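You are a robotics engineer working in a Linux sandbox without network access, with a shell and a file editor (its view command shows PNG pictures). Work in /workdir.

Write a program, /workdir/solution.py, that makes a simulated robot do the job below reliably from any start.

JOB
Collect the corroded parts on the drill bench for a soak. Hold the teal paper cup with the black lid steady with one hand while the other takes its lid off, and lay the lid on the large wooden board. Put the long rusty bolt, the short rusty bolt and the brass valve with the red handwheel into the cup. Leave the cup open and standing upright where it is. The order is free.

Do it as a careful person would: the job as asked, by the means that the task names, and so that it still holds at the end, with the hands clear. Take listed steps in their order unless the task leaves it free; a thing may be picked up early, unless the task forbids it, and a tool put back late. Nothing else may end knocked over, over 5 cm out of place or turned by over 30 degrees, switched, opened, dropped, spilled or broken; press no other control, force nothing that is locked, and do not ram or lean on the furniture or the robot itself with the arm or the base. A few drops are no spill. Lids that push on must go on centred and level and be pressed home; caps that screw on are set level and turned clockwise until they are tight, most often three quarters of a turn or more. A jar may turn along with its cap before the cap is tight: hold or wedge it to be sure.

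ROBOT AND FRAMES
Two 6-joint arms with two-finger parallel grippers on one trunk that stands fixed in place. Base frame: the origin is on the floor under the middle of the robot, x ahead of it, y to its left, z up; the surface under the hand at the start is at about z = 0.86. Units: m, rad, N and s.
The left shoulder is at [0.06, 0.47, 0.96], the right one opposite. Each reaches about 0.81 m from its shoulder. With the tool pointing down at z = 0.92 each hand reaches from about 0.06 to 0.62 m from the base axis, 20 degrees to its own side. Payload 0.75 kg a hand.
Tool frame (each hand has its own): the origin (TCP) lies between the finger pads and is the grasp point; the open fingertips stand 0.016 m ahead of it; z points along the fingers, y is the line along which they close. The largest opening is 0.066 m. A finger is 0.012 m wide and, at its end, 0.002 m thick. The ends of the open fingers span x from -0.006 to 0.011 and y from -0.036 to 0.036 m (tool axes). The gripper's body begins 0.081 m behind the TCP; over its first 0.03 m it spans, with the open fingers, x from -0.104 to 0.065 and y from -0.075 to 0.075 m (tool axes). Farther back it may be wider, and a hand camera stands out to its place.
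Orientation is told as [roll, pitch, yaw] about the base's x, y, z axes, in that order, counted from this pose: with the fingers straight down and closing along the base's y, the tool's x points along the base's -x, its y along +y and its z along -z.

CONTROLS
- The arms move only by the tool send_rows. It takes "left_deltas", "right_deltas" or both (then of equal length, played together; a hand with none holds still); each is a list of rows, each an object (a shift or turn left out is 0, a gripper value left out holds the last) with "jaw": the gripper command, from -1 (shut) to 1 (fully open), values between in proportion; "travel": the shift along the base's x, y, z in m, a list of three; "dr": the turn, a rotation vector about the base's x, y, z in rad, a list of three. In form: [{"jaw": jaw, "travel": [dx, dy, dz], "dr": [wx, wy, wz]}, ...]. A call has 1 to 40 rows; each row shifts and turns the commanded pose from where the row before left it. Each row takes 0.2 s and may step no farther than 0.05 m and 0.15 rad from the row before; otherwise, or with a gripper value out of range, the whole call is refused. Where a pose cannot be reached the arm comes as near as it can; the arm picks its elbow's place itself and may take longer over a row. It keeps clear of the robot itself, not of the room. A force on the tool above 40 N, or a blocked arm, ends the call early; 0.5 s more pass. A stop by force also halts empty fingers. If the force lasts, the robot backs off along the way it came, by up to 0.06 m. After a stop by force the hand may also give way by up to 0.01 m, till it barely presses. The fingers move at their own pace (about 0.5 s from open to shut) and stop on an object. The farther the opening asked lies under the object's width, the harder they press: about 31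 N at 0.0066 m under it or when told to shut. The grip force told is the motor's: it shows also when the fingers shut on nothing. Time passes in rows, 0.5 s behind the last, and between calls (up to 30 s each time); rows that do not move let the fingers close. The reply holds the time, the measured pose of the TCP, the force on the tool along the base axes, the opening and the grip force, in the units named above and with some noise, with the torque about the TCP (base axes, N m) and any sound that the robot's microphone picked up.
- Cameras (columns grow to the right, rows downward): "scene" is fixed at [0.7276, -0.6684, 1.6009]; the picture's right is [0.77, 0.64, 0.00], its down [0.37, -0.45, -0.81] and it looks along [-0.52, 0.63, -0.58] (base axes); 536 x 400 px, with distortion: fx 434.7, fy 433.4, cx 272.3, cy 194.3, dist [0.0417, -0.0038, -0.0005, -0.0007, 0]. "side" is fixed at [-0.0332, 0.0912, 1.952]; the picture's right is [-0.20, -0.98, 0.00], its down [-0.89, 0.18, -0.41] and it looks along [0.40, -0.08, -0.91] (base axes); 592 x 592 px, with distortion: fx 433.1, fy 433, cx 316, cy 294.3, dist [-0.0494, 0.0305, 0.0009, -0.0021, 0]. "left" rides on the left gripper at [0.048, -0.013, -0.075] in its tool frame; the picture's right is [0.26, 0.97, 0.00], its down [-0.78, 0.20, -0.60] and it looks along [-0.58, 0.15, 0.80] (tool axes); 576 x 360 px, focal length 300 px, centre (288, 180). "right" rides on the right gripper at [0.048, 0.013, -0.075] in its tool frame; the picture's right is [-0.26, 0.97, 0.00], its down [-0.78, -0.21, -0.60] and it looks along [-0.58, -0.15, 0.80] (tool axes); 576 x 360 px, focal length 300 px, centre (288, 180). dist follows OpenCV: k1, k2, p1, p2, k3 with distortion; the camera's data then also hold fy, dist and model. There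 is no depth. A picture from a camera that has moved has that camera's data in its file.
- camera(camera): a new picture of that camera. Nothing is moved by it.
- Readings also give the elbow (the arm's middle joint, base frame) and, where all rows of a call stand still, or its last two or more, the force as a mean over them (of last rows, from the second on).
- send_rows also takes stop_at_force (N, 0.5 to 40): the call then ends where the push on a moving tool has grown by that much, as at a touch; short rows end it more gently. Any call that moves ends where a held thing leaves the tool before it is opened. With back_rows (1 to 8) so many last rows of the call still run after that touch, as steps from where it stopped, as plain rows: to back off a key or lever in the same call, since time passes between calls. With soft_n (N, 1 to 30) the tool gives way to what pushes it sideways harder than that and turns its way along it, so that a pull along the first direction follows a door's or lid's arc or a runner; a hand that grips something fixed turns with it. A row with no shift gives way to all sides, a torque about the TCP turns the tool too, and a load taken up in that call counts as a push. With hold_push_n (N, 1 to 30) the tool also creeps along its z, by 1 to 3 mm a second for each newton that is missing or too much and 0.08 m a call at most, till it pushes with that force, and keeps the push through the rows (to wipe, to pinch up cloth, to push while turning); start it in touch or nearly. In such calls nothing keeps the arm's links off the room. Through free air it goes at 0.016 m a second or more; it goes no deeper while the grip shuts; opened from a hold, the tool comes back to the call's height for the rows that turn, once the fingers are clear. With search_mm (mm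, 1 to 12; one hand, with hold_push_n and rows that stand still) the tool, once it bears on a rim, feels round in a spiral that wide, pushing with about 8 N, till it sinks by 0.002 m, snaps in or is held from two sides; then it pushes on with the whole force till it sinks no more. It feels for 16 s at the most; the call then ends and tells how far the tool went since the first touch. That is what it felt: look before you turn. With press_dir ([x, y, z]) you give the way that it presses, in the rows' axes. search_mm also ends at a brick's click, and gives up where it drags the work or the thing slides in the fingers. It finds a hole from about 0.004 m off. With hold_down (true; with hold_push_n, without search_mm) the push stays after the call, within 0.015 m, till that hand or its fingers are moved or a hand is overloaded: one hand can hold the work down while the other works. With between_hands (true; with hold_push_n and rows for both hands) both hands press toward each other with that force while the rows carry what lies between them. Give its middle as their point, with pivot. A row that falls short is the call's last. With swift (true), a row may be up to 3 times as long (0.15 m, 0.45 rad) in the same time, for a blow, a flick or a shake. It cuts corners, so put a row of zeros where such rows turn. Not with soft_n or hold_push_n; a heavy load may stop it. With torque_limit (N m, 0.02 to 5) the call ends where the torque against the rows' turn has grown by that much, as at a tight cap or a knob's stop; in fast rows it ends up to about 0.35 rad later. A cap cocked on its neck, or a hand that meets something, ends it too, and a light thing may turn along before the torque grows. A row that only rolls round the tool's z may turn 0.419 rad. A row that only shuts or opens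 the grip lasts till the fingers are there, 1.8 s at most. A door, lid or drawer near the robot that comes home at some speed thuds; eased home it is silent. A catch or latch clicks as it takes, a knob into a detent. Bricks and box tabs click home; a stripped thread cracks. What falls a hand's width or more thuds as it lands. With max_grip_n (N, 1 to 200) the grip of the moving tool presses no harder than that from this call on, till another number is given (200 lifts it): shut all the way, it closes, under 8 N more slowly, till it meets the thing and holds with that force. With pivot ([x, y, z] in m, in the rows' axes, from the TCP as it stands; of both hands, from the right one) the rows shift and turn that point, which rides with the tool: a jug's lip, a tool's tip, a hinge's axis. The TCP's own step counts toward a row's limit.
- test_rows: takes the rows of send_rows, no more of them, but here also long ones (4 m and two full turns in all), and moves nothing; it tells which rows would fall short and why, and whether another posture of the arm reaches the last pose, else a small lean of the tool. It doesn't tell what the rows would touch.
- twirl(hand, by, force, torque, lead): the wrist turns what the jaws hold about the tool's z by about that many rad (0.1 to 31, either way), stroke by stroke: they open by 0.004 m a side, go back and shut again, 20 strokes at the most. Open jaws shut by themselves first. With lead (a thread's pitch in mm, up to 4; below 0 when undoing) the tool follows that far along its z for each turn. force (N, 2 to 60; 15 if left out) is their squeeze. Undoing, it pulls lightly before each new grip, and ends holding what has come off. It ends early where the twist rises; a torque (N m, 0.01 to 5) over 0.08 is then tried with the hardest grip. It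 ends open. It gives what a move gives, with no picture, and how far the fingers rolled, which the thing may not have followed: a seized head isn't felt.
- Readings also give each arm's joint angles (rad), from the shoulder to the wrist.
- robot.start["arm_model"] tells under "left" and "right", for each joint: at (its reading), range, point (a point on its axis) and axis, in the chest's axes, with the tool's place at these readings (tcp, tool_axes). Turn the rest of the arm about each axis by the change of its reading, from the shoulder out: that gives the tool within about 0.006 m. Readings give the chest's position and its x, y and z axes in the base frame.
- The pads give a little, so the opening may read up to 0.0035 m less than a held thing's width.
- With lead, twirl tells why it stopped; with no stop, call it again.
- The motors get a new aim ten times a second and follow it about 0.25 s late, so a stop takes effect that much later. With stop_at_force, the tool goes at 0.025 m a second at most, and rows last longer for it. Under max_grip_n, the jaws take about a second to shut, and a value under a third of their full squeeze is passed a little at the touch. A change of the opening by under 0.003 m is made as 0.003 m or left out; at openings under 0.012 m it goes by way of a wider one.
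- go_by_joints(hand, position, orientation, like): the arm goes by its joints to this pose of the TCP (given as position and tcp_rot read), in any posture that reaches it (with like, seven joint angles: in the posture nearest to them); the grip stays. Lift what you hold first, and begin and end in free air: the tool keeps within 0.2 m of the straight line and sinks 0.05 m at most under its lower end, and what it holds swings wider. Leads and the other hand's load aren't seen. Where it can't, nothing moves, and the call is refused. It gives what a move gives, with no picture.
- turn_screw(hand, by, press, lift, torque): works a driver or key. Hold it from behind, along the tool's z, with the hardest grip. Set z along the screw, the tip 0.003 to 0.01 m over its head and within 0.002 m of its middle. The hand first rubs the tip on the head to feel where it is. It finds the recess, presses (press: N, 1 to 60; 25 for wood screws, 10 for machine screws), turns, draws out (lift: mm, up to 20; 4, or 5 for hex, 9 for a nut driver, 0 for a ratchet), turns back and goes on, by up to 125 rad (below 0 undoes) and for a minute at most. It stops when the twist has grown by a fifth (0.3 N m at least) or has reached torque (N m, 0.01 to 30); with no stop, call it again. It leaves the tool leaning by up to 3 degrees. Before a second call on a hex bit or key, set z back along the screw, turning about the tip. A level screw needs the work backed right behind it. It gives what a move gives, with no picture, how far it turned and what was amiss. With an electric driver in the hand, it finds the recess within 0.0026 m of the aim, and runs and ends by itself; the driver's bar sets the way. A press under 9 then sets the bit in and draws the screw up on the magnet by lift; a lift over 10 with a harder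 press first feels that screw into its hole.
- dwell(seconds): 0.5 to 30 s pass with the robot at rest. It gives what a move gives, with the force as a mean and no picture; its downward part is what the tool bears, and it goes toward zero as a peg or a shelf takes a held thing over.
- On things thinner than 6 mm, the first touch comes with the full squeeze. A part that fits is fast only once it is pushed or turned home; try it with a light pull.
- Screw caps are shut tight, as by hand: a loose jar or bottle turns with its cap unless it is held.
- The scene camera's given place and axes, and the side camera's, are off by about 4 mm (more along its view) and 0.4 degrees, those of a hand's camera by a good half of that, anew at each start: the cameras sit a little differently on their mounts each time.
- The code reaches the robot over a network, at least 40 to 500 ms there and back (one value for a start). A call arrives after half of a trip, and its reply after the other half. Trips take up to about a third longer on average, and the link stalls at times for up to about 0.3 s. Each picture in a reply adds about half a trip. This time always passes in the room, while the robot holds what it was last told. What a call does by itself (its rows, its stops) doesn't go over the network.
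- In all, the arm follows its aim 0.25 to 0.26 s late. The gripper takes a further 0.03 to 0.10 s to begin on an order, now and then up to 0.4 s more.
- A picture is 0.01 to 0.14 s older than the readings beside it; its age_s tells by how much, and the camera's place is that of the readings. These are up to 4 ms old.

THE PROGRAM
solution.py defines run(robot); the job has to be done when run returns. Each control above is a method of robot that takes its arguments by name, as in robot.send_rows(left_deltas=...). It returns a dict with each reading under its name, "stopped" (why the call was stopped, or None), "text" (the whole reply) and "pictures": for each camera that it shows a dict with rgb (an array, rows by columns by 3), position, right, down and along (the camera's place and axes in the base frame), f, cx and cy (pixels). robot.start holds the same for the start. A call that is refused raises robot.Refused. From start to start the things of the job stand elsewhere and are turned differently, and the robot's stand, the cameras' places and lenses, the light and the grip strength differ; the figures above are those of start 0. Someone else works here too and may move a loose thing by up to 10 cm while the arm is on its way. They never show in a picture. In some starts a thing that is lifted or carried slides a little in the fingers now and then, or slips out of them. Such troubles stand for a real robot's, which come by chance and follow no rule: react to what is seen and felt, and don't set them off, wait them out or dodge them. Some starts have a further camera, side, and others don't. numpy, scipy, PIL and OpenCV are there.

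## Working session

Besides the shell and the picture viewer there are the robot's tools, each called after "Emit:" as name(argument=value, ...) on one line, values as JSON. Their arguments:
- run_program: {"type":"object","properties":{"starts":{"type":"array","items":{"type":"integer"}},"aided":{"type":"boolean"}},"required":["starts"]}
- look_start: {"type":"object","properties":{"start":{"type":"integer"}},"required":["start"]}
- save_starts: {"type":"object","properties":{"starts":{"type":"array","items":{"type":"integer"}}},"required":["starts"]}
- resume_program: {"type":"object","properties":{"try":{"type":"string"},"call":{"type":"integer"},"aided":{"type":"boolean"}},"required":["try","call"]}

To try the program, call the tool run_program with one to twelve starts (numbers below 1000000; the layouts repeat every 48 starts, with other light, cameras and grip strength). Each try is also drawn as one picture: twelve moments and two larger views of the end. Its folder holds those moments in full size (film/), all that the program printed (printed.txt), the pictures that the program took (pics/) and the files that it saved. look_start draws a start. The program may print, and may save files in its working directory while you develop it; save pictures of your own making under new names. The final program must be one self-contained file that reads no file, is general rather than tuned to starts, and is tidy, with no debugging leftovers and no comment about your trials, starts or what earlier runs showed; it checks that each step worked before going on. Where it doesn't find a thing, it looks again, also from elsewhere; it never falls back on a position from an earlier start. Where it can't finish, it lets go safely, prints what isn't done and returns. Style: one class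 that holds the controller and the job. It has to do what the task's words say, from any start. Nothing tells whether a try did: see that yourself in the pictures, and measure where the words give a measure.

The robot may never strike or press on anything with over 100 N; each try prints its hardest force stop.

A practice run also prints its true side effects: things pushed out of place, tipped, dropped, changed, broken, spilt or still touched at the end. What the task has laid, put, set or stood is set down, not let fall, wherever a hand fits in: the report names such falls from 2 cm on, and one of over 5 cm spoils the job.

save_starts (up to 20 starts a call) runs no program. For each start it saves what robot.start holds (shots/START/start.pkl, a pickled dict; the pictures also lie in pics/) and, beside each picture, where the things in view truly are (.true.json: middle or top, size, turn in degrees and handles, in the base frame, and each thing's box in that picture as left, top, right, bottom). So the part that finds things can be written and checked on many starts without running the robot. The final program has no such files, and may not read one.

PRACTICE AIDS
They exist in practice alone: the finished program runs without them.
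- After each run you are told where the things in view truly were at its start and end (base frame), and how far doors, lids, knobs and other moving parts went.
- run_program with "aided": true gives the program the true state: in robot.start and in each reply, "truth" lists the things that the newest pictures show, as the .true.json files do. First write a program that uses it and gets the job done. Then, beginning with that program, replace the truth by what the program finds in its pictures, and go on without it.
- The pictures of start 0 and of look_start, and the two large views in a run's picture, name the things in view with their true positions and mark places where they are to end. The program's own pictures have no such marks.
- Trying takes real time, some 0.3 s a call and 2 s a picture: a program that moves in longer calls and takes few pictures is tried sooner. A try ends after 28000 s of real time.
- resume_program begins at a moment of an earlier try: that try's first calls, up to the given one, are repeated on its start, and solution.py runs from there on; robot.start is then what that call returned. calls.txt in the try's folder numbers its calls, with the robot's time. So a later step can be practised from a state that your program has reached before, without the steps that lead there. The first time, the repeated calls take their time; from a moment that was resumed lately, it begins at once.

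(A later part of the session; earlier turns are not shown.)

```bash
cd /workdir && cat src/d_controller.py
```

```text
class SoakJob:
    """The controller of both arms, and the job."""

    def __init__(self, robot):
        self.robot = robot
        self.reading = robot.start
        self.cameras = [name for name in robot.start["pictures"] if name not in SIDE]
        self.state = np.zeros(29)
        self.doubt = np.diag(np.square(2 * ARM_DOUBT + [0.03, 0.03, 0.0005, 0.001, 0.001]))
        self.aim = {hand: self.read_joints(hand) for hand in SIDE}
        self.load = {hand: None for hand in SIDE}
        self.colours = {}
        self.views = []
        self.drill = None                       # the least and the greatest place that it may have
        self.edge = 0.0                         # the x of the bench's front edge
        self.wood_votes = np.zeros(MAP.shape[:2])
        self.wood = self.wood_votes - 1         # how far each cell of the map lies inside the wood
        self.board = None                       # the same for the board alone
        self.parts = {}                         # those that have been found on the bench
        self.traces = []                        # places where there may be more
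        self.wanted = list(PARTS)               # those that aren't in the cup yet
        self.missed = []                        # the grips that have failed
        self.wheel = 0.0                        # the heading of the valve's wheel in the cup
        self.cup_height = CUP_RIM + LID_HEIGHT
        self.cup_home = None
        self.cup_turn = 0.0                     # by how much the cup has been turned since
        self.cup_heading = None                 # that of the left hand when it let go of the cup
        self.cup_held = False
        self.lid_loose = False
        self.lid = None                         # where it lies, once it has been laid down

    # ---------------------------------------------------------------------------- the estimate

    @property
    def cup(self):
        return self.state[CUP_STATE].copy()

    def errors(self, hand):
        return self.state[ARM_STATE[hand]]

    def read_joints(self, hand, place=None):
        """The joint readings, steadied by the more exact reading of the TCP's place."""
        q = np.delete(self.reading[f"{hand}_joint angles"], 2) * joint_signs(hand)
        jacobian = slope(lambda angles: forward(hand, angles)[0], q)
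        miss = self.reading[f"{hand}_position"] - forward(hand, q)[0]
        return q + jacobian.T @ np.linalg.solve(jacobian @ jacobian.T + 0.01 * np.eye(3), miss)

    def joints(self, hand):
        return self.read_joints(hand) + self.errors(hand)[:6]

    def pose(self, hand):
        return forward(hand, self.joints(hand))[:2]

    def opening(self, hand):
        return self.reading[f"{hand}_opening"]

    def holds(self, hand):
        return self.opening(hand) > 0.003 and self.reading[f"{hand}_grasp_force"] > 3

    def is_at(self, hand, place, within):
        return norm(self.pose(hand)[0] - place) < within

    def balls(self, hand):
        return arm_balls(hand, self.joints(hand), self.opening(hand), self.load[hand])

    def learn(self, expected, measured, noise, gate=30.0):
        """An iterated Kalman update; a measurement that contradicts the estimate is turned down."""
        state = self.state
        for _ in range(3):
            jacobian = slope(expected, state)
            miss = measured - expected(state) + jacobian @ (state - self.state)
            weight = np.linalg.inv(jacobian @ self.doubt @ jacobian.T + noise)
            gain = self.doubt @ jacobian.T @ weight
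            state = self.state + gain @ miss
        if miss @ weight @ miss > gate:
            return False
        self.state, self.doubt = state, self.doubt - gain @ jacobian @ self.doubt
        self.doubt = (self.doubt + self.doubt.T) / 2
        return True

    def doubt_cup(self, shift=0.1, lean=0.0):
        self.doubt[CUP_STATE, CUP_STATE] += np.diag(np.square([shift, shift, 0.03 * lean, lean, lean]))

    # --------------------------------------------------------------------------------- looking

    def look(self, camera, picture=None):
        view = make_view(picture or self.call("camera", camera=camera)["pictures"][camera])
        if camera in SIDE:
            seat, seat_axes = camera_mount(camera)
            axes, q = view.axes @ seat_axes.T, self.read_joints(camera)
            exact = [p for p in inverse(camera, view.place - axes @ seat, axes) if np.abs(p - q).max() < 0.02]
            view.hand, view.read_q, view.opening = camera, exact[0] if exact else q, self.opening(camera)
            self.place_view(view)
            place, axes = self.pose(camera)
            for side in (1, -1):
                paint_hull(view.hidden, project(view, place + finger_points(view.opening, side) @ axes.T))
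        for hand in SIDE:
            if hand != camera:
                paint_arm(view, self.balls(hand))
        view.hidden = grown(view.hidden, 5).astype(np.uint8)
        view.squash = self.cup_held * CUP_SQUASH * unit(self.pose("left")[1][:, 1] * [1, 1, 0])
        colours = bench_colours(view)
        unclipped = colours[colours.max(1) < 250]
        if len(unclipped) > 400 or camera not in self.colours and len(unclipped) > 20:
            self.colours.setdefault(camera, []).append(np.median(unclipped, 0))
        bench = np.median(self.colours.get(camera, [BENCH_COLOUR]), 0)
        balance(view, bench * (np.median(colours[:, 1]) / bench[1] if len(colours) > 100 else 1))
        self.views.append(view)
        return view

    def place_view(self, view):
        if view.hand:
            view.place, view.axes = camera_pose(view.hand, view.read_q, self.errors(view.hand))

    def sight_cup(self, view):
        """Learns from a hand camera's view of the cup; tells whether it shows the cup at all."""
        def expected(state):
            place, axes = camera_pose(view.hand, view.read_q, state[ARM_STATE[view.hand]])
            change, cup = view.axes @ axes.T, state[CUP_STATE]
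            axis = change @ cup_axes(cup)[:, 2]
            return np.r_[view.place + change @ (cup[:3] - place), axis[:2] / axis[2]]

        outlines = (fit_cup_outline(view, guess, [0.03, 0.03, 0.03, 0.08, 0.08])[0]
                    for guess in [self.cup] + cup_guesses(view))
        for rough in chain(outlines, [self.cup] * self.cup_held):
            fit = rough is not None and fit_cup_dots(view, rough)
            if not fit:
                continue
            noise = fit[1] + np.diag(np.square([0.0006] * 3 + [0.002] * 2))
            for shift, lean in ((0, 0), (0.1, 0), (0, 0.1)):
                self.doubt_cup(shift, lean)
                if self.learn(expected, fit[0], noise):
                    view.cup_moved = shift + lean > 0
                    self.place_view(view)
                    return True
        return False

    def viewpoints(self, hand, target, headings, dips, rolls, distance):
        """Free arm postures whose camera sees the target between the fingers."""
        seat, seat_axes = camera_mount(hand)
        sight = unit(seat_axes @ [0.04 * -SIDE[hand], -0.12, 1])
        world, outward = self.world(hand), heading_of(target - SHOULDER[hand])
        found = []
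        for heading, dip, roll in product(headings, dips, rolls):
            axes = tool_axes(outward + heading, dip, roll) @ about_y(np.arctan2(-sight[0], sight[2]))
            found += inverse(hand, target - axes @ (seat + distance * sight), axes)
        return [q for q in found if q[2] > 0.75 and abs(q[4]) > 0.2 and self.clearance(hand, q, world) > 0.03]

    # ---------------------------------------------------------------------------- keeping clear

    def world(self, hand, without=(), opening=None):
        """What this hand has to keep clear of; 'without' names what it is meant to touch."""
        other = self.balls(OTHER[hand])
        other[:, 3] = np.maximum(other[:, 3], 0.01)
        balls = [other] + [part_balls(part) for name, part in self.parts.items() if name not in without]
        if self.lid is not None and "lid" not in without:
            balls.append(lid_balls(self.lid + 0.008 * UP, np.eye(3)))
        boxes = [ROOM, DRILL + self.drill] + ([] if "bench" in without else [CLUTTER])
        return SimpleNamespace(boxes=np.vstack(boxes), balls=np.vstack(balls), opening=opening or self.opening(hand),
                               load=None if "load" in without else self.load[hand], without=without, cup=self.cup)

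    def clearance(self, hand, q, world):
        balls = arm_balls(hand, q, world.opening, world.load)
        body = np.vstack([balls[32:32 + len(GRIPPER)], balls[-11:]])
        over_bench, by_cup = (body if name in world.without else balls for name in ("bench", "cup"))
        aside, above = -map_value(self.wood, balls), balls[:, 2] - BOARD_TOP
        to_wood = np.hypot(np.maximum(aside, 0), np.maximum(above, 0)) + np.minimum(np.maximum(aside, above), 0)
        gaps = [(over_bench[:, 2] - over_bench[:, 3]).min() - TABLE, (to_wood - balls[:, 3]).min(),
                gap_to_boxes(np.delete(balls, [-4, -3], 0), world.boxes),
                gap_to_balls(balls, world.balls), gap_to_cup(by_cup, world.cup, self.cup_height)]
        if gap_to_balls(balls[:-11], balls[-11:-5]) < 0 or gap_to_balls(balls[:-11], balls[-4:-2]) < 0:
            gaps.append(-0.01)
        return min(gaps)

    def route(self, hand, goal):
        """Postures that lead to the goal by straight joint moves through free air, or None."""
        start, world = self.joints(hand), self.world(hand)
        ends = [(forward(hand, q)[0], self.clearance(hand, q, world)) for q in (start, goal)]
        known = {}

        def free(first, last):
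            key = first.tobytes() + last.tobytes()
            if key not in known:
                known[key] = all(
                    self.clearance(hand, q, world) > min(0.03, *(
                        gap - 0.004 + 0.15 * norm(forward(hand, q)[0] - place) for place, gap in ends))
                    for q in np.linspace(first, last, 2 + int(norm((last - first) * JOINT_SWEEP) / 0.02)))
            return known[key]

        def near(q):
            lifts = [q + [swing, back, bend, 0, 0, 0] for swing, back, bend in
                     product((0, -0.3, 0.3), (-0.15, -0.35, -0.6), (-0.25, 0, 0.3))]
            return [q] + [p for p in lifts if np.all((p > JOINT_LOW) & (p < JOINT_HIGH))
                          and self.clearance(hand, p, world) > 0.03]

        if free(start, goal):
            return [goal]
        routes = [[start, out, back, goal] for out, back in product(near(start), near(goal))]
        for way in sorted(routes, key=lambda way: norm(np.diff(way, axis=0) * JOINT_SWEEP).sum()):
            if free(way[0], way[1]) and free(way[2], way[3]) and free(way[1], way[2]):
                return [q for before, q in zip(way, way[1:]) if q is not before]
        return None

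    def plan(self, hand, options, world, margin=0.008, keep=4, from_here=False):
        """The best options, each a cost and poses to pass on straight lines, that the arm can follow."""
        start, plans = self.joints(hand), []
        rated = [(option.cost + 0.3 * norm((q - start) * JOINT_SWEEP), q, option)
                 for option in options for q in ([start] if from_here else inverse(hand, *option.poses[0]))]
        for cost, first, option in sorted(rated, key=lambda entry: entry[0]):
            if len(plans) >= keep and cost > sorted(plan.cost for plan in plans)[keep - 1]:
                break
            path = [first]
            for pose in option.poses[0 if from_here else 1:]:
                line = straight(hand, path[-1], *pose)
                if line is None:
                    break
                path += line
            else:
                elbow, wrist = np.abs(path).min(0)[[2, 4]]
                gap = min(self.clearance(hand, q, world) for q in path) if wrist > 0.12 else 0
                if gap > margin:
                    cost += 20 * max(0.025 - gap, 0) + 5 * max(0.35 - wrist, 0) + 4 * max(BENT - elbow, 0)
                    plans.append(SimpleNamespace(**{**vars(option), "cost": cost, "first": first}))
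        return sorted(plans, key=lambda plan: plan.cost)[:keep]

    def begin(self, hand, plans):
        """Brings the arm to the first pose of the best plan that it can get to."""
        return next((plan for plan in plans if self.swing(hand, plan.first)), None)

    # ---------------------------------------------------------------------------------- moving

    def call(self, control, **arguments):
        reply = getattr(self.robot, control)(**arguments)
        self.reading = {**self.reading, **reply}
        for sound in re.findall(r"heard:.*", reply["text"]):
            for word in re.findall(r"pop|snap", sound):
                self.lid_loose = word == "pop"
        return reply

    def lead(self, hand, lead, before, q):
        """The motors' lead on the joints that takes up their play for the step to q."""
        down, up = joint_play(hand, q)
        return np.where(q - before > 4e-4, np.maximum(lead, up), np.where(q - before < -4e-4, np.minimum(lead, down), lead))

    def swing(self, hand, goal):
        """Goes to a posture through free air and comes to rest; tells whether it got there."""
        way = self.route(hand, goal)
        if way is None:
            return False
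        for stop in way:
            start = self.joints(hand)
            legs = 1 + int(norm((stop - start) * JOINT_SWEEP) / 0.3)
            if not all(self.go_by_joints(hand, q) for q in np.linspace(start, stop, legs + 1)[1:]):
                return False
        self.call("dwell", seconds=0.5)
        return np.abs(self.joints(hand) - goal).max() < 0.15

    def go_by_joints(self, hand, q):
        """One straight move of the joints; by rows if the arm is stretched or the robot finds no way."""
        start, (down, up) = self.joints(hand), joint_play(hand, q)
        aim = q - self.errors(hand)[:6] + self.lead(hand, (down + up) / 2, start, q)
        place, axes, _ = forward(hand, aim)
        if min(start[2], q[2]) > BENT:
            with suppress(self.robot.Refused):
                reply = self.call("go_by_joints", hand=hand, position=place.tolist(),
                                  orientation=Rotation.from_matrix(axes @ TOOL_DOWN).as_euler("xyz").tolist(),
                                  like=np.insert(aim * joint_signs(hand), 2, 0).tolist())
                self.aim[hand] = self.read_joints(hand) if reply["stopped"] else aim
                return not reply["stopped"]
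        steps = np.abs(q - start) / [0.05, 0.04, 0.05, 0.1, 0.1, 0.12]
        return self.follow(hand, np.linspace(start, q, 2 + int(steps.max()))[1:])

    def rest(self, hand):
        return np.abs(self.joints(hand) - REST).max() < 0.15 or self.swing(hand, REST)

    def follow(self, hand, path, **options):
        """Moves along a joint path by rows; tells whether it ran to its end."""
        before, offsets = self.joints(hand), self.errors(hand)[:6]
        down, up = joint_play(hand, before)
        aim, rows = self.aim[hand], []
        lead = np.clip(aim + offsets - before, 1.5 * down - 0.02, 1.5 * up + 0.02)
        for q in path:
            lead = self.lead(hand, lead, before, q)
            (start, start_axes, _), (place, axes, _) = forward(hand, aim), forward(hand, q - offsets + lead)
            twist = turn_between(start_axes, axes)
            count = 1 + int(max(norm(place - start) / 0.045, norm(twist) / 0.14))
            rows += count * [{"travel": ((place - start) / count).tolist(), "dr": (twist / count).tolist()}]
            before, aim = q, q - offsets + lead
        self.aim[hand] = aim
        return self.send(hand, rows + [{}], **options)

    def send(self, hand, rows, **options):
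        for first in range(0, len(rows), 40):
            if self.call("send_rows", **{f"{hand}_deltas": rows[first:first + 40]}, **options)["stopped"]:
                self.aim[hand] = self.read_joints(hand)
                return False
        return True

    def glide(self, hand, place, axes=None, step=0.02, within=None):
        """Goes on a straight line to a pose, correcting till it is 'within' that of its place."""
        axes = self.pose(hand)[1] if axes is None else axes
        for _ in range(4):
            path = straight(hand, self.joints(hand), place, axes, step, 1.2)
            if path is None or not self.follow(hand, path):
                return False
            if within is None or norm(self.pose(hand)[0] - place) < within:
                break
        return True

    def shift(self, hand, by, step=0.02):
        return self.glide(hand, self.pose(hand)[0] + by, step=step)

    def open(self, hand, opening=WIDE):
        self.send(hand, [{"jaw": min(2 * opening / WIDE - 1, 1)}, {}, {}], max_grip_n=200)

    def close(self, hand, force=200):
        """Shuts the fingers with at most this force and tells the opening."""
        any(self.send(hand, [{"jaw": -1}] + 4 * [{}], max_grip_n=force) for _ in range(2))
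        for _ in range(6):
            before = self.opening(hand)
            self.send(hand, [{}])
            if abs(self.opening(hand) - before) < 0.0004:
                break
        return self.opening(hand)

    # ----------------------------------------------------------------------------- calibration

    def find_cup(self, views):
        """Sets the cup roughly from any view that shows it."""
        fits = [fit_cup_outline(view, guess, [0.04, 0.04, 0.002, 0.005, 0.005]) + (view,)
                for view in views for guess in cup_guesses(view)]
        fits = [(share + 0.3 * (view is views[0]), cup) for cup, share, view in fits if share > 0.15]
        if fits:
            self.state[CUP_STATE] = [*max(fits, key=lambda fit: fit[0])[1][:2], CUP_FOOT, 0, 0]
            self.doubt_cup()
        return bool(fits)

    def calibrate(self, hand, count):
        """Looks at the cup from the postures that tell most about the arm's joint offsets."""
        def worth(q):
            def expected(state):
                place, axes = camera_pose(hand, q - self.errors(hand)[:6], state[ARM_STATE[hand]])
                cup = state[CUP_STATE]
                return np.r_[(cup[:3] - place) @ axes / 0.001, cup_axes(cup)[:, 2] @ axes / 0.003]
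            jacobian = slope(expected, self.state)
            gain = np.linalg.slogdet(np.eye(6) + jacobian @ self.doubt @ jacobian.T)[1]
            return gain - 2.5 * norm((q - self.joints(hand)) * JOINT_SWEEP)

        sightings, been = 0, []
        for _ in range(2 * count + 2):
            options = []
            for distance in (0.24, 0.32, 0.4):
                if len(options) < 5:
                    options += [q for q in self.viewpoints(hand, self.cup[:3] + 0.085 * UP, (-0.7, -0.35, 0, 0.35, 0.7),
                                                           (0.25, 0.5, 0.75), (-1.5, -0.75, 0, 0.75, 1.5), distance)
                                if all(norm(q - p) > 0.7 for p in been)]
            for q in sorted(options, key=worth, reverse=True)[:8]:
                if self.swing(hand, q):
                    break
            been.append(self.joints(hand))
            sightings += self.sight_cup(self.look(hand))
            if sightings == count:
                return True
        return False

    def calibrate_camera(self, hand):
        """Learns how the camera sits on its mount from where it sees the open fingers."""
        shifts = np.array([finger_edge_shifts(view) for view in self.views
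                           if view.hand == hand and view.opening > WIDE - 0.001])
        for column, row in zip(shifts.T, finger_edge_slopes(hand)):
            seen = column[np.isfinite(column)]
            if len(seen) and np.sum(np.abs(seen - np.median(seen)) < 0.5) >= 2:
                self.learn(lambda state: row[None] @ state[ARM_STATE[hand]][6:], np.median(seen), np.eye(1), gate=16)

    # ------------------------------------------------------------------------ finding the things

    def past_cup(self, view):
        """A copy of a view, placed by the newest estimate, in which the cup counts as hidden."""
        view = SimpleNamespace(**{**vars(view), "hidden": view.hidden.copy(), "edge": self.edge})
        self.place_view(view)
        outline = on_cup(self.cup, np.arange(12)[:, None] * np.pi / 6, np.array([0, self.cup_height]),
                         np.array([CUP_RADIUS, LID_RADIUS]) + 0.008)
        paint_hull(view.hidden, project(view, outline))
        return view

    def find_drill(self):
        evidence = sum(drill_evidence(self.past_cup(view)) for view in self.views if view.hand != "right")
        places = DRILL_PLACES[evidence > evidence.max() - 0.001]
        self.drill, self.edge = np.r_[places.min(0), places.max(0)], places[:, 0].mean() - DRILL_BACK

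    def notice(self, view):
        """Brings the wood's map and the parts' places up to date with a view."""
        view = self.past_cup(view)
        evidence = wood_evidence(view) * (1 if view.hand else 0.6)
        self.wood_votes = np.where(evidence != 0, 0.35 * self.wood_votes + evidence, self.wood_votes)
        wood = opened(closed(self.wood_votes > 0, 0.012), 0.044)
        wood |= self.board is not None and self.board > 0
        self.wood = np.minimum(distances(wood), 1) - np.minimum(distances(~wood), 1)
        for name, part in list(self.parts.items()) if view.hand else ():
            fit = fit_part(view, [part])
            if part.near and fit.found > 0.3 and fit.missed < 0.3 * fit.found:
                self.parts[name] = fit
            elif part.near and fit.missed > max(0.25, fit.found):
                del self.parts[name]
        names = [name for name in self.wanted if name not in self.parts or view.hand and not self.parts[name].near]
        for name, fit in find_parts(view, names, self.wood).items():
            if all(gap_to_balls(part_balls(fit), part_balls(part)) > -0.006
                   for other, part in self.parts.items() if other != name and part.near):
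                self.parts[name] = fit
        self.traces = find_traces(view, set(names) - set(self.parts), self.wood) + self.traces

    def look_at(self, place, distance=0.32):
        """A view down on a place (on the bench, if no height is given) by a free hand, from a new side."""
        target, options = np.r_[place, TABLE][:3], []
        for hand in ("right",) if self.cup_held else SIDE:
            for q in self.viewpoints(hand, target, (-0.6, 0, 0.6), (0.9, 1.1, 1.4), (-2.4, -1.5, 0, 1.5, 2.4), distance):
                eye = camera_pose(hand, q - self.errors(hand)[:6], self.errors(hand))[0]
                sight = np.c_[np.linspace(eye, target, 12), np.full(12, 0.04)]
                behind_cup = gap_to_cup(sight, self.cup, CUP_RIM) < 0
                stale = any(norm(view.place - eye) < 0.05 for view in self.views[-8:])
                options.append((norm((q - self.joints(hand)) * JOINT_SWEEP) + 0.7 * norm((eye - target)[:2]) / distance
                                + behind_cup + stale + 0.4 * (hand == "left"), hand, q))
        for _, hand, q in sorted(options, key=lambda option: option[0])[:6]:
            if self.swing(hand, q):
                view = self.look(hand)
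                self.notice(view)
                if hand == "left":
                    self.rest("left")
                return view
        return None

    def survey(self, names, near=None):
        """Looks about till these parts have been seen from close by; tells whether they all were."""
        self.traces = []
        for camera in self.cameras:
            self.notice(self.look(camera))
        spots, visited = ([] if near is None else [near]) + list(SEARCH_SPOTS + [self.edge, 0]), []
        while spots and not all(name in self.parts and self.parts[name].near for name in names):
            rough = [part for part in self.parts.values() if part.name in names and not part.near]
            known = visited + [part.place for part in self.parts.values()]
            traces = [place for place in self.traces if all(norm(place - other) > 0.06 for other in known)]
            visited.append(rough[0].place if rough else traces[0] if traces else spots.pop(0))
            self.look_at(visited[-1])
            if rough and self.parts[rough[0].name] is rough[0]:
                spots.insert(0, self.parts.pop(rough[0].name).place)
            spots = spots[:30 - len(visited)]
        return all(name in self.parts for name in names)

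    def find_board(self):
        """Looks about for the board, and at it from close by."""
        for spot in [None, *(SEARCH_SPOTS[::-1] + [self.edge, 0])]:
            if spot is not None:
                self.look_at(spot, 0.36)
            if self.wood.max() > 0.045:
                self.look_at(MAP[self.wood > self.wood.max() - 0.01].mean(0), 0.36)
                self.board = fit_board(self.wood_votes)
                if self.board is not None:
                    self.wood = np.maximum(self.wood, self.board)
                    return True
        return False

    def board_stays(self):
        """Looks whether the board still lies where it did, and fits it anew if not."""
        for camera in self.cameras + ["right"]:
            self.notice(self.look(camera))
        board = fit_board(self.wood_votes)
        if board is None or np.abs(board - self.board)[self.board > 0].max() < 0.025:
            return True
        self.board = board
        return False
```

```bash
cd /workdir && sed -n 1,260p src/e_job.py
```

```text
    # --------------------------------------------------------------------------------- the cup

    def cup_grip(self, heading, back=0.0, up=0.0, place=None):
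        """The left hand's pose about the cup's foot, the only place narrow enough for the fingers."""
        foot = np.r_[self.cup[:2] if place is None else place, CUP_GRIP_HEIGHT + up]
        return foot - level(heading) * (CUP_LEAD + back), tool_axes(heading, 0.47)

    def see_cup(self, hand):
        """Sights the cup from where the hand is, else from elsewhere; tells whether it stood as thought."""
        before, view = self.cup, self.look(hand)
        if self.sight_cup(view):
            return norm(self.cup[:2] - before[:2]) < 0.015
        rough, share = fit_cup_outline(view, before, [0.03, 0.03, 0.003, 0.01, 0.01])
        if share > 0.6 and norm(rough[:2] - before[:2]) < 0.005:
            return True
        self.find_cup([self.look(camera) for camera in self.cameras])
        self.calibrate(hand, 1)
        return False

    def hold_cup(self):
        """Grips the cup so that the fingers close along the line on which the right hand will push."""
        for _ in range(0 if self.cup_held else 6):
            self.open("left")
            outward = heading_of(self.cup[:3] - SHOULDER["left"])
            best = self.cup_heading or heading_of(self.cup[:3] - SHOULDER["right"]) - np.pi / 2
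            options = [SimpleNamespace(heading=heading, cost=0.3 * abs(heading - outward) + abs(heading - best),
                                       poses=[self.cup_grip(heading, *at) for at in ((0.09, 0.05), (0.06, 0.004), (0, 0))])
                       for heading in outward + np.arange(-0.9, 1.3, 0.1)]
            grip = self.begin("left", self.plan("left", options, self.world("left", ("cup", "bench")), 0.004))
            if grip is None:
                self.rest("right")
                continue
            for back, up, within in ((0.06, 0.004, 0.003), (0.03, 0, 0.0012), (-0.002, 0, 0.002)):
                if not self.see_cup("left"):
                    break
                self.glide("left", *self.cup_grip(grip.heading, back, up), step=0.005, within=within)
            else:
                self.cup_held = True
                if self.grip_cup():
                    break
        return self.cup_held

    def grip_cup(self):
        """Shuts the left hand on the cup, which centres it between the fingers, and holds it down."""
        if self.close("left", CUP_GRIP) < 0.045 or not self.holds("left"):
            self.release_cup()
            return False
        self.seat_cup()
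        place, axes = self.pose("left")
        self.state[CUP_STATE] = [*(place + CUP_LEAD * level(heading_of(axes[:, 2])))[:2], CUP_FOOT, 0, 0]
        self.doubt_cup(0.003, 0.02)
        return True

    def seat_cup(self):
        """Lowers the left hand till the cup bears lightly on the bench."""
        self.shift("left", min(CUP_GRIP_HEIGHT - self.pose("left")[0][2], -0.001) * UP, 0.003)

    def regrip_cup(self):
        """Lets the cup settle on its foot and takes it again."""
        self.seat_cup()
        self.open("left")
        self.shift("left", (CUP_GRIP_HEIGHT - self.pose("left")[0][2]) * UP, 0.003)
        return self.grip_cup()

    def release_cup(self):
        """Lets go of the cup, backs away and looks how it stands."""
        if self.cup_held:
            self.open("left")
            self.cup_heading = heading_of(self.pose("left")[1][:, 2])
            back = -level(self.cup_heading)
            self.shift("left", 0.06 * back + 0.004 * UP, 0.005)
            self.shift("left", 0.02 * back + 0.05 * UP)
            self.cup_held = False
            self.doubt_cup(0.003, 0.03)
            self.sight_cup(self.look("left"))

    def move_cup(self, places):
        """Slides the held cup to the best of these places, or lifts it over what lies in the way."""
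        heading, options = heading_of(self.pose("left")[1][:, 2]), []
        for place, lift, by in product(places, (0.002, 0.07), np.arange(-0.9, 0.91, 0.3)):
            crowded = sum(max(0.14 - norm(part.place - place), 0) for part in self.parts.values())
            poses = [self.cup_grip(heading, 0, lift), self.cup_grip(heading + by, 0, lift, place),
                     self.cup_grip(heading + by, 0, 0, place), self.cup_grip(heading + by, 0.05, 0.004, place)]
            cost = 5 * norm(place - self.cup[:2]) + 10 * (lift + crowded) + 2 * abs(self.cup_turn + by)
            options.append(SimpleNamespace(by=by, poses=poses, cost=cost))
        world = self.world("left", ("bench",))
        world.load, world.cup = in_tool(cup_balls(self.cup), *self.pose("left")), self.cup - [0, 0, 1, 0, 0]
        plans = self.plan("left", options, world, 0.0, from_here=True)
        if not plans:
            return False
        self.cup_turn += plans[0].by
        arrived = all(self.glide("left", *pose, step=0.005, within=0.002) for pose in plans[0].poses[:3])
        return self.regrip_cup() and arrived

    def bring_cup_in_reach(self):
        """Moves the cup toward the right hand if that can't work over it where it stands."""
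        if norm(self.cup[:2] - SHOULDER["right"][:2]) < 0.725 and self.lid_plans():
            return True
        grid = MAP[::5, ::5, :2][self.wood[::5, ::5] < -0.06]
        reach, way = norm(grid - SHOULDER["right"][:2]), norm(grid - self.cup[:2])
        places = grid[(reach > 0.64) & (reach < 0.715) & (grid[:, 0] > self.edge + 0.06) & (way > 0.02) & (way < 0.35)]
        return self.move_cup(places) and self.calibrate("right", 2)

    # --------------------------------------------------------------------------------- the lid

    def by_lid(self, way, radius, up, aside=0.0):
        """The open right hand's pose with its lower fingertip at a radius and a height from the rim's middle."""
        axes = cup_axes(self.cup) @ tool_axes(way.heading, LID_DIP, way.roll)
        tip = on_cup(self.cup, way.heading + np.pi, CUP_RIM + up, radius) + aside * axes[:, 0]
        return tip - TIP * axes[:, 2] + WIDE / 2 * axes[:, 1] * np.sign(axes[2, 1]), axes

    def lid_plans(self):
        """Ways to come at the lid's near edge, square to the line along which the left hand holds."""
        outward = heading_of(self.cup[:3] - SHOULDER["right"])
        holding = self.pose("left")[1][:, 2]
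        options = [SimpleNamespace(heading=heading, roll=roll, cost=0.5 * abs(heading - outward) + abs(level(heading) @ holding))
                   for heading in outward + np.arange(-0.6, 0.61, 0.1) for roll in (np.pi / 2, -np.pi / 2)]
        for way in options:
            way.poses = [self.by_lid(way, 0.1, -0.009, 0.025), self.by_lid(way, 0.042, -0.007),
                         self.by_lid(way, 0.025, -0.004), self.by_lid(way, 0.05, 0.035)]
        return self.plan("right", options, self.world("right", ("cup", "lid"), WIDE))

    def face_lid(self, plans):
        """Brings the open right hand before the lid's edge; returns its way, or None."""
        self.open("right")
        way = self.begin("right", plans)
        return way if way and self.see_cup("right") else None

    def prise_lid(self, plans, press):
        """Raises the lid's edge on the lower fingertip, by closing the grip, and slides that finger under it."""
        way = self.face_lid(plans)
        if way is None:
            return False
        self.glide("right", *self.by_lid(way, 0.057, -0.009), step=0.01, within=0.0015)
        self.glide("right", *self.by_lid(way, 0.0437 - press, -0.006), step=0.004, within=0.0012)
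        for opening in np.arange(0.058, 0.02, -0.004):
            self.open("right", opening)
            if self.lid_loose:
                self.open("right", max(opening - 0.008, 0.024))
                break
        for by, up in ((0.005, 0.002), (0.007, 0.001), (0.016, 0.002)):
            if self.lid_loose:
                self.shift("right", by * level(way.heading) + up * UP, 0.002)
        if not self.lid_loose:
            self.glide("right", *self.by_lid(way, 0.09, -0.009), step=0.01)
        return self.lid_loose

    def draw_lid(self, end, heading):
        """Presses lightly on the middle of the loose lid and draws it along the rim to a place."""
        tips = [self.lid + 0.04 * UP, self.lid + 0.021 * UP, *np.linspace(self.lid, end, 7) + 0.015 * UP, end + 0.075 * UP]
        options = []
        for by, roll in product((0, -0.3, 0.3), (np.pi / 2, -np.pi / 2)):
            axes = tool_axes(heading + by, 0.4, roll)
            options.append(SimpleNamespace(cost=abs(by), poses=[(tip - TIP * axes[:, 2], axes) for tip in tips]))
        self.close("right", 10)
        plan = self.begin("right", self.plan("right", options, self.world("right", ("cup", "lid"))))
        for i, pose in enumerate(plan.poses if plan else ()):
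            self.glide("right", *pose, step=0.004, within=0.002 if i < 2 else None)
        self.open("right")

    def reach_under_lid(self, plans):
        """Brings a lid that lies loose on the rim to jut over its near side, and gets the lower finger under it."""
        rim = on_cup(self.cup, 0, CUP_RIM, 0)
        end, self.lid = rim - LID_JUT * level(plans[0].heading), None
        for _ in range(4):
            view = self.lid_loose and self.look_at(rim, 0.26)
            lid = find_lid(view, rim[2]) if view else None
            if lid is None or norm(lid - rim) > 0.05:
                continue
            self.lid = lid
            if norm(lid - end) < 0.008:
                way = self.face_lid(plans)
                return way and all(self.glide("right", *self.by_lid(way, radius, -0.009), step=0.006, within=0.002)
                                   for radius in (0.085, 0.05))
            self.draw_lid(end, plans[0].heading)
        return False

    def take_lid(self, press):
        """Gets the lower finger under the lid's edge and lifts the lid off in the grip."""
        plans = self.lid_plans()
        if not (plans and (self.reach_under_lid(plans) if self.lid_loose else self.prise_lid(plans, press))):
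            return False
        self.close("right", 10)
        self.shift("right", 0.04 * UP - 0.01 * level(plans[0].heading), 0.005)
        if not self.holds_lid():
            self.shift("right", 0.03 * UP)
            self.open("right")
            self.lid = on_cup(self.cup, 0, CUP_RIM, 0)
            return False
        self.load["right"] = lid_balls(LID_LEAD * UP, np.eye(3)[:, [0, 2, 1]])
        self.lid, self.cup_height = None, CUP_RIM
        return True

    def holds_lid(self):
        return self.holds("right") and 0.011 < self.opening("right") < 0.022

    def lay_plans(self, room, height):
        """Ways to lay the lid at a height, well inside a region of the map."""
        options, upper = [], np.sign(self.pose("right")[1][2, 1])
        cells = np.argwhere(room[::3, ::3] > LID_RADIUS + 0.012) * 3
        for cell, by, dip in product(cells[::1 + len(cells) // 40], np.arange(-0.9, 0.91, 0.3), (0.45, 0.55, 0.7)):
            spot = np.r_[MAP[tuple(cell)][:2], height]
            heading = heading_of(spot - SHOULDER["right"]) + by
            axes = max((tool_axes(heading, dip, roll) for roll in (np.pi / 2, -np.pi / 2)), key=lambda a: upper * a[2, 1])
            edge = spot + LID_RADIUS * level(heading) + 0.003 * UP
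            place = edge - (LID_LEAD + LID_RADIUS) * axes[:, 2] + 0.008 * upper * axes[:, 1]
            back = place - 0.035 * level(heading) + 0.004 * UP
            options.append(SimpleNamespace(
                spot=spot, cost=0.3 * abs(by) + 3 * dip + norm(spot - SHOULDER["right"]) - 20 * room[tuple(cell)],
                poses=[(place + 0.06 * UP, axes), (place, axes), (back, axes), (back + 0.06 * UP, axes)]))
        return self.plan("right", options, self.world("right", ("bench", "load"), WIDE), 0.004)

    def lay_lid(self, height):
        """Sets the lid's far edge down and lowers its near edge on the opening finger."""
        plan = self.begin("right", self.lay_plans(self.board if height == BOARD_TOP else self.bare_bench(), height))
        if plan is None or not (self.board_stays() and self.holds_lid()):
            return False
        self.glide("right", plan.poses[1][0] + 0.012 * UP, plan.poses[1][1], step=0.01, within=0.002)
        self.glide("right", *plan.poses[1], step=0.004)
        for opening in (0.025, 0.04, 0.055, WIDE):
            self.open("right", opening)
        self.load["right"], self.lid = None, plan.spot
        for pose in plan.poses[2:]:
            self.glide("right", *pose, step=0.005)
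        return True

    def lid_on_board(self):
        """Looks for the lid where it was laid; tells whether it lies wholly on the board."""
        for _ in range(0 if self.lid is None else 3):
            view = self.look_at(self.lid)
            lid = view and find_lid(self.past_cup(view), BOARD_TOP)
            if lid is not None:
                self.lid = lid
                return map_value(self.board, lid) > LID_RADIUS - 0.01
        return False

    def open_cup(self):
        """Takes the lid off and lays it on the board, or else on the bench; tells whether the cup is open."""
        for press in (0, 0.001, 0.002, 0.001, 0.003, 0.002, 0.004, 0.005):
            if (self.lid_loose or self.bring_cup_in_reach()) and self.take_lid(press):
                break
            if self.lid_loose and self.lid is None:
                self.cup_height = CUP_RIM
                return True
            if not (self.lid_loose or self.regrip_cup() or self.hold_cup()):
                break
        for height in 4 * [BOARD_TOP] + 2 * [TABLE]:
            if self.holds_lid() and self.lay_lid(height):
                break
        if not self.holds_lid():
            self.load["right"] = None
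        return self.cup_height == CUP_RIM and self.load["right"] is None

    def bare_bench(self):
        """How far each cell of the map lies inside the free part of the bench."""
        things = [self.cup[:2]] + [part.place for part in self.parts.values()]
        return np.min([-self.wood, 0.2 - np.abs(MAP[..., 0] - self.edge - 0.22), 0.3 - np.abs(MAP[..., 1] + 0.15)]
                      + [norm(MAP[..., :2] - place) - 0.06 for place in things], axis=0)
```

```bash
cd /workdir && sed -n 261,500p src/e_job.py; cat src/z_run.py; cat solution.py; cat exp.py
```

```text
    # ------------------------------------------------------------------------------- the parts

    def part_grip(self, part, grip, back=0.0):
        """The pose that grips a part near one end, the fingers tilted toward its other end."""
        shape, end = PARTS[part.name], level(part.heading + grip.end)
        axes = turn(grip.lean * end) @ tool_axes(part.heading + grip.end + np.pi, np.pi / 2 - grip.tilt, grip.roll)
        point = part_pose(part)[0] + shape.grip * end
        fingers = np.vstack([finger_points(grip.wide, side) for side in (1, -1)]) @ axes.T
        depth = min((point[2] - part.support + fingers[:, 2].min()) / -axes[2, 2], -0.003)
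        inward = unit(([self.edge + 0.2, 0.2 * SIDE[grip.hand], 0] - point) * [1, 1, 0])
        return point + (depth - back) * axes[:, 2] + 0.4 * max(back - 0.03, 0) * inward, axes

    def hold_of(self, part, grip):
        """A gripped part's origin and axes in the tool frame."""
        (place, axes), (origin, own_axes) = self.part_grip(part, grip), part_pose(part)
        return (origin - place) @ axes, axes.T @ own_axes

    def pick_plans(self, hand, part):
        """The best grips of a part that also suit for putting it into the cup; bolts go in thread first."""
        options, is_bolt = [], part.name != "valve"
        for end, roll, tilt, lean in product((0, np.pi), (0, np.pi), (0, 0.25, 0.5, 0.75), (0, -0.17, 0.17, -0.35, 0.35)):
            if is_bolt or tilt > 0:
                grip = SimpleNamespace(hand=hand, name=part.name, end=end, roll=roll, tilt=tilt, lean=lean,
                                       wide=PARTS[part.name].wide - 0.03 * abs(lean))
                tried = sum((hand, part.name, end) == (old.hand, old.name, old.end) and abs(tilt - old.tilt) < 0.2
                            for old in self.missed)
                grip.cost = 0.8 * (is_bolt and end > 0) + abs(tilt - 0.3) + 4 * abs(lean) + 0.1 * roll + 0.5 * tried
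                grip.poses = [self.part_grip(part, grip, back) for back in (0.09, 0.03, 0)]
                grip.hold = self.hold_of(part, grip)
                options.append(grip)
        plans = self.plan(hand, options, self.world(hand, ("bench", part.name), PARTS[part.name].wide), 0.004, 12)
        return list(islice((plan for plan in plans if self.drop_plans(plan, 1)), 4))

    def drop_plans(self, grip, keep=4):
        """Ways to lower a held part, upright and free end first, as far into the cup as the fingers get.

        The valve goes down the middle to the bottom, and the bolts into the gaps on either side of its stem.
        """
        load, down = placed_balls(grip.name, *grip.hold), -np.cos(grip.end) * grip.hold[1][:, 0]
        mouth, spot = on_cup(self.cup, 0, CUP_RIM, 0), about_z(self.wheel) @ PARTS[grip.name].spot
        outward, opening = heading_of(mouth - SHOULDER[grip.hand]), 2 * load[0, 3] + 0.018
        fingers = np.vstack([np.linspace(points[:-4], points[4:], 6).reshape(-1, 3)
                             for points in (finger_points(opening, 1), finger_points(opening, -1))])
        options = []
        for by, slant in product(np.arange(-1.2, 1.21, 0.2), (0, 0.1, -0.1, 0.2, -0.2)):
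            axes = tool_axes(outward + by, np.arcsin(down[2]) + slant, np.pi * (down[0] < 0))
            balls = load[:, :3] @ axes.T
            middle, radius = least_circle(balls, load[:, 3])
            aside = spot * min((0.033 - radius) / (norm(spot) + 1e-9), 1) - middle
            ends = fingers @ axes.T + aside
            low = (0.008 - ends[norm(ends[:, :2]) > 0.035, 2]).max()
            place = mouth + aside + low * UP
            above = place + (0.02 - low - (balls[:, 2] - load[:, 3]).min()) * UP
            away = place + 0.03 * UP - 0.05 * axes[:, 2]
            if radius < 0.039:
                options.append(SimpleNamespace(cost=0.5 * abs(by) + 6 * abs(slant) + 100 * max(radius - 0.033, 0),
                                               poses=[(above, axes), (place, axes), (away, axes)]))
        return self.plan(grip.hand, options, self.world(grip.hand, ("cup", "load"), opening), 0.004, keep)

    def pick(self, hand, name):
        """Takes a part from the bench; returns its grip, or None if it has moved or isn't held."""
        planned = self.parts[name]
        grip = self.begin(hand, self.pick_plans(hand, planned))
        if grip is None:
            return None
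        self.open(hand, grip.wide)
        for back, step in ((0.03, 0.01), (0, 0.004)):
            self.notice(self.look(hand))
            part = self.parts.get(name)
            stays = part and norm(part.place - planned.place) < 0.012 and np.cos(part.heading - planned.heading) > 0.97
            if not (stays and self.glide(hand, *self.part_grip(part, grip, back), step=step, within=0.0015)):
                self.missed += [grip] * bool(stays)
                self.glide(hand, *grip.poses[0])
                return None
        narrowest, widest = PARTS[name].held
        gripped = narrowest < self.close(hand) < widest
        if not (gripped and self.holds(hand)):
            self.missed.append(grip)
            self.open(hand, grip.wide)
        grip.poses = [self.part_grip(part, grip, back) for back in (0.09, 0.03, 0)]
        for pose in grip.poses[1::-1]:
            self.glide(hand, *pose, step=0.008)
        del self.parts[name]
        if not (gripped and self.holds(hand)):
            return None
        grip.hold = self.hold_of(part, grip)
        self.load[hand] = placed_balls(name, *grip.hold)
        return grip

    def hold_stays(self, grip):
        """Looks how the held part sits in the fingers; tells whether that is much as it was thought."""
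        before, (place, axes) = self.load[grip.hand], self.pose(grip.hand)
        grip.hold = fit_hold(self.look(grip.hand), grip.name, grip.hold, place, axes)
        self.load[grip.hand] = placed_balls(grip.name, *grip.hold)
        moved = (self.load[grip.hand] - before)[:, :3] @ axes.T
        return norm(moved * [1, 1, 0.3]).max() < (0.004 if grip.name == "valve" else 0.008)

    def put_in_cup(self, grip):
        """Lowers the held part into the cup and lets go of it there; tells whether it did."""
        hand = grip.hand
        for _ in range(5):
            plan = self.begin(hand, self.drop_plans(grip))
            if plan is None:
                break
            above, inside, away = plan.poses
            self.glide(hand, *above, step=0.01, within=0.002)
            if not self.holds(hand):
                break
            if not self.hold_stays(grip):
                continue
            self.glide(hand, *inside, step=0.006, within=0.004)
            if self.is_at(hand, inside[0], 0.01) and self.holds(hand):
                self.open(hand, self.opening(hand) + 0.018)
                self.load[hand] = None
                if grip.name == "valve":
                    self.wheel = heading_of(inside[1] @ grip.hold[1][:, 2])
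                self.glide(hand, *away, step=0.01)
                return True
            self.glide(hand, *above, step=0.01)
        return False

    def put_back(self, grip):
        """Sets a part down where it was taken, if the hand still holds it; tells whether the hand is free."""
        hand = grip.hand
        if self.holds(hand) and (self.swing(hand, grip.first) or self.rest(hand) and self.swing(hand, grip.first)):
            for pose in grip.poses:
                self.glide(hand, *pose, step=0.008, within=0.003)
            if self.is_at(hand, grip.poses[-1][0], 0.02):
                self.open(hand, grip.wide)
                self.load[hand] = None
            self.glide(hand, *grip.poses[0])
        if not self.holds(hand):
            self.load[hand] = None
        return self.load[hand] is None

    def look_into_cup(self):
        view = self.look_at(on_cup(self.cup, 0, CUP_RIM - 0.03, 0), 0.2)
        if view:
            self.sight_cup(view)
        return view

    def collect(self, name):
        """Puts a part into the cup: by the right hand while the left steadies the cup, else by either."""
        place = None
        for _ in range(6):
            if not (name in self.parts and self.parts[name].near or self.survey([name], place)):
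                return False
            place, hand = self.parts[name].place, "right"
            if not self.pick_plans(hand, self.parts[name]):
                self.release_cup()
                self.rest("left")
                if not self.pick_plans(hand, self.parts[name]):
                    hand = "left"
                    self.rest("right")
                    self.calibrate(hand, 1)
            grip = self.pick(hand, name)
            done = grip is not None and self.put_in_cup(grip)
            if not (done or grip is None or self.put_back(grip)):
                break
            self.open(hand)
            if done:
                self.wanted.remove(name)
                self.look_into_cup()
                return True
        return False

    def look_for_strays(self):
        """Looks over the bench and beside the cup; a part that is seen there is wanted again."""
        missing, self.wanted = self.wanted, list(PARTS)
        self.survey([])
        self.look_at(self.cup[:2] + 0.1 * unit(SHOULDER["right"][:2] - self.cup[:2]))
        for part in list(self.parts.values()):
            if not part.near:
                self.look_at(part.place)
        self.parts = {name: part for name, part in self.parts.items() if part.near}
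        self.wanted = [name for name in PARTS if name in missing or name in self.parts]

    def fill_cup(self):
        for _ in range(3):
            for name in list(self.wanted):
                self.collect(name)
                if any(load is not None for load in self.load.values()):
                    return
            self.look_for_strays()
            if not self.parts:
                break

    # --------------------------------------------------------------------------------- the job

    def prepare(self):
        """Finds the cup and the drill, calibrates both arms and surveys the bench."""
        views = [self.look(camera, self.reading["pictures"][camera]) for camera in self.cameras + list(SIDE)]
        for swing in (0, 0.5, 0.9, None):
            self.find_drill()
            if self.find_cup(views):
                break
            if swing is None:
                return False
            for hand in SIDE:
                self.swing(hand, REST - [swing * SIDE[hand], 0, 0, 0, 0, 0])
            views = [self.look(camera) for camera in self.cameras + list(SIDE)]
        for hand in SIDE:
            self.find_drill()
            if not self.calibrate(hand, 4):
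                return False
            self.calibrate_camera(hand)
            self.rest("left")
        self.find_drill()
        for view in views[:len(self.cameras)]:
            self.notice(view)
        self.survey(self.wanted)
        return self.find_board()

    def leave_cup(self):
        """Stands the cup back if it had to be moved and clears the hands; tells whether it stands as it stood."""
        self.rest("right")
        stands = self.cup_home is not None
        if stands and norm(self.cup[:2] - self.cup_home) > 0.015 and self.hold_cup():
            self.move_cup([self.cup_home])
        self.release_cup()
        stands = stands and (self.sight_cup(self.look("left")) or self.calibrate("left", 1))
        self.rest("left")
        return stands and norm(self.cup[3:]) < 0.1 and norm(self.cup[:2] - self.cup_home) < 0.03

    def work(self):
        is_open = lid_laid = False
        if self.prepare() and self.hold_cup():
            self.cup_home = self.cup[:2]
            is_open = self.open_cup()
        if is_open:
            self.regrip_cup()
            self.fill_cup()
            lid_laid = self.lid_on_board()
        steps = {"opening the cup": is_open, "laying the lid on the board": lid_laid,
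                 **{f"putting the {name} into the cup": name not in self.wanted for name in PARTS},
                 "leaving the cup upright in its place": self.leave_cup()}
        undone = [step for step, done in steps.items() if not done]
        print("Not done, or not seen to be: " + "; ".join(undone) if undone else "The job is done.")


def run(robot):
    SoakJob(robot).work()
import sys; sys.path.insert(0,'/workdir')
import devrun
def run(robot): devrun.main(robot)
from devrun import *
def resume(j,path):
    j.restore('/workdir/runs/'+path+'.pkl'); j.depth=0; j.lid_loose=False
    if not hasattr(j,'board') or j.board is None: j.board=fit_board(j.wood_votes)
def verbose(j):
    p0,R0=j.pose('left')
    for n in ('glide','open','close'):
        def w(h,*a,_f=getattr(j,n),_n=n,**k):
            r=_f(h,*a,**k)
            p,R=j.pose(h); tip=p+TIP*R[:,2]-j.opening(h)/2*R[:,1]*np.sign(R[2,1]); d=tip-on_cup(j.cup,0,CUP_RIM,0)
            j.p(_n,r,f'tip r{norm(d[:2])*1000:.1f} b{np.degrees(heading_of(d)):.0f} z{d[2]*1000:.1f}',j.opening(h),j.reading[h+'_grasp_force'],j.tr(),'L',mm(j.pose('left')[0]-p0),np.degrees(turn_between(R0,j.pose('left')[1])).round(1),j.opening('left')); return r
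        setattr(j,n,w)
def goto(j,h,q):
    place,axes,_=forward(h,q)
    try:
        j.robot.go_by_joints
        r=j.call("go_by_joints", hand=h, position=place.tolist(),orientation=Rotation.from_matrix(axes @ TOOL_DOWN).as_euler("xyz").tolist(),like=np.insert(q * joint_signs(h), 2, 0).tolist())
        j.p('went',np.degrees(q).round(),np.degrees(j.read_joints(h)).round()); return True
    except j.robot.Refused: return False
```

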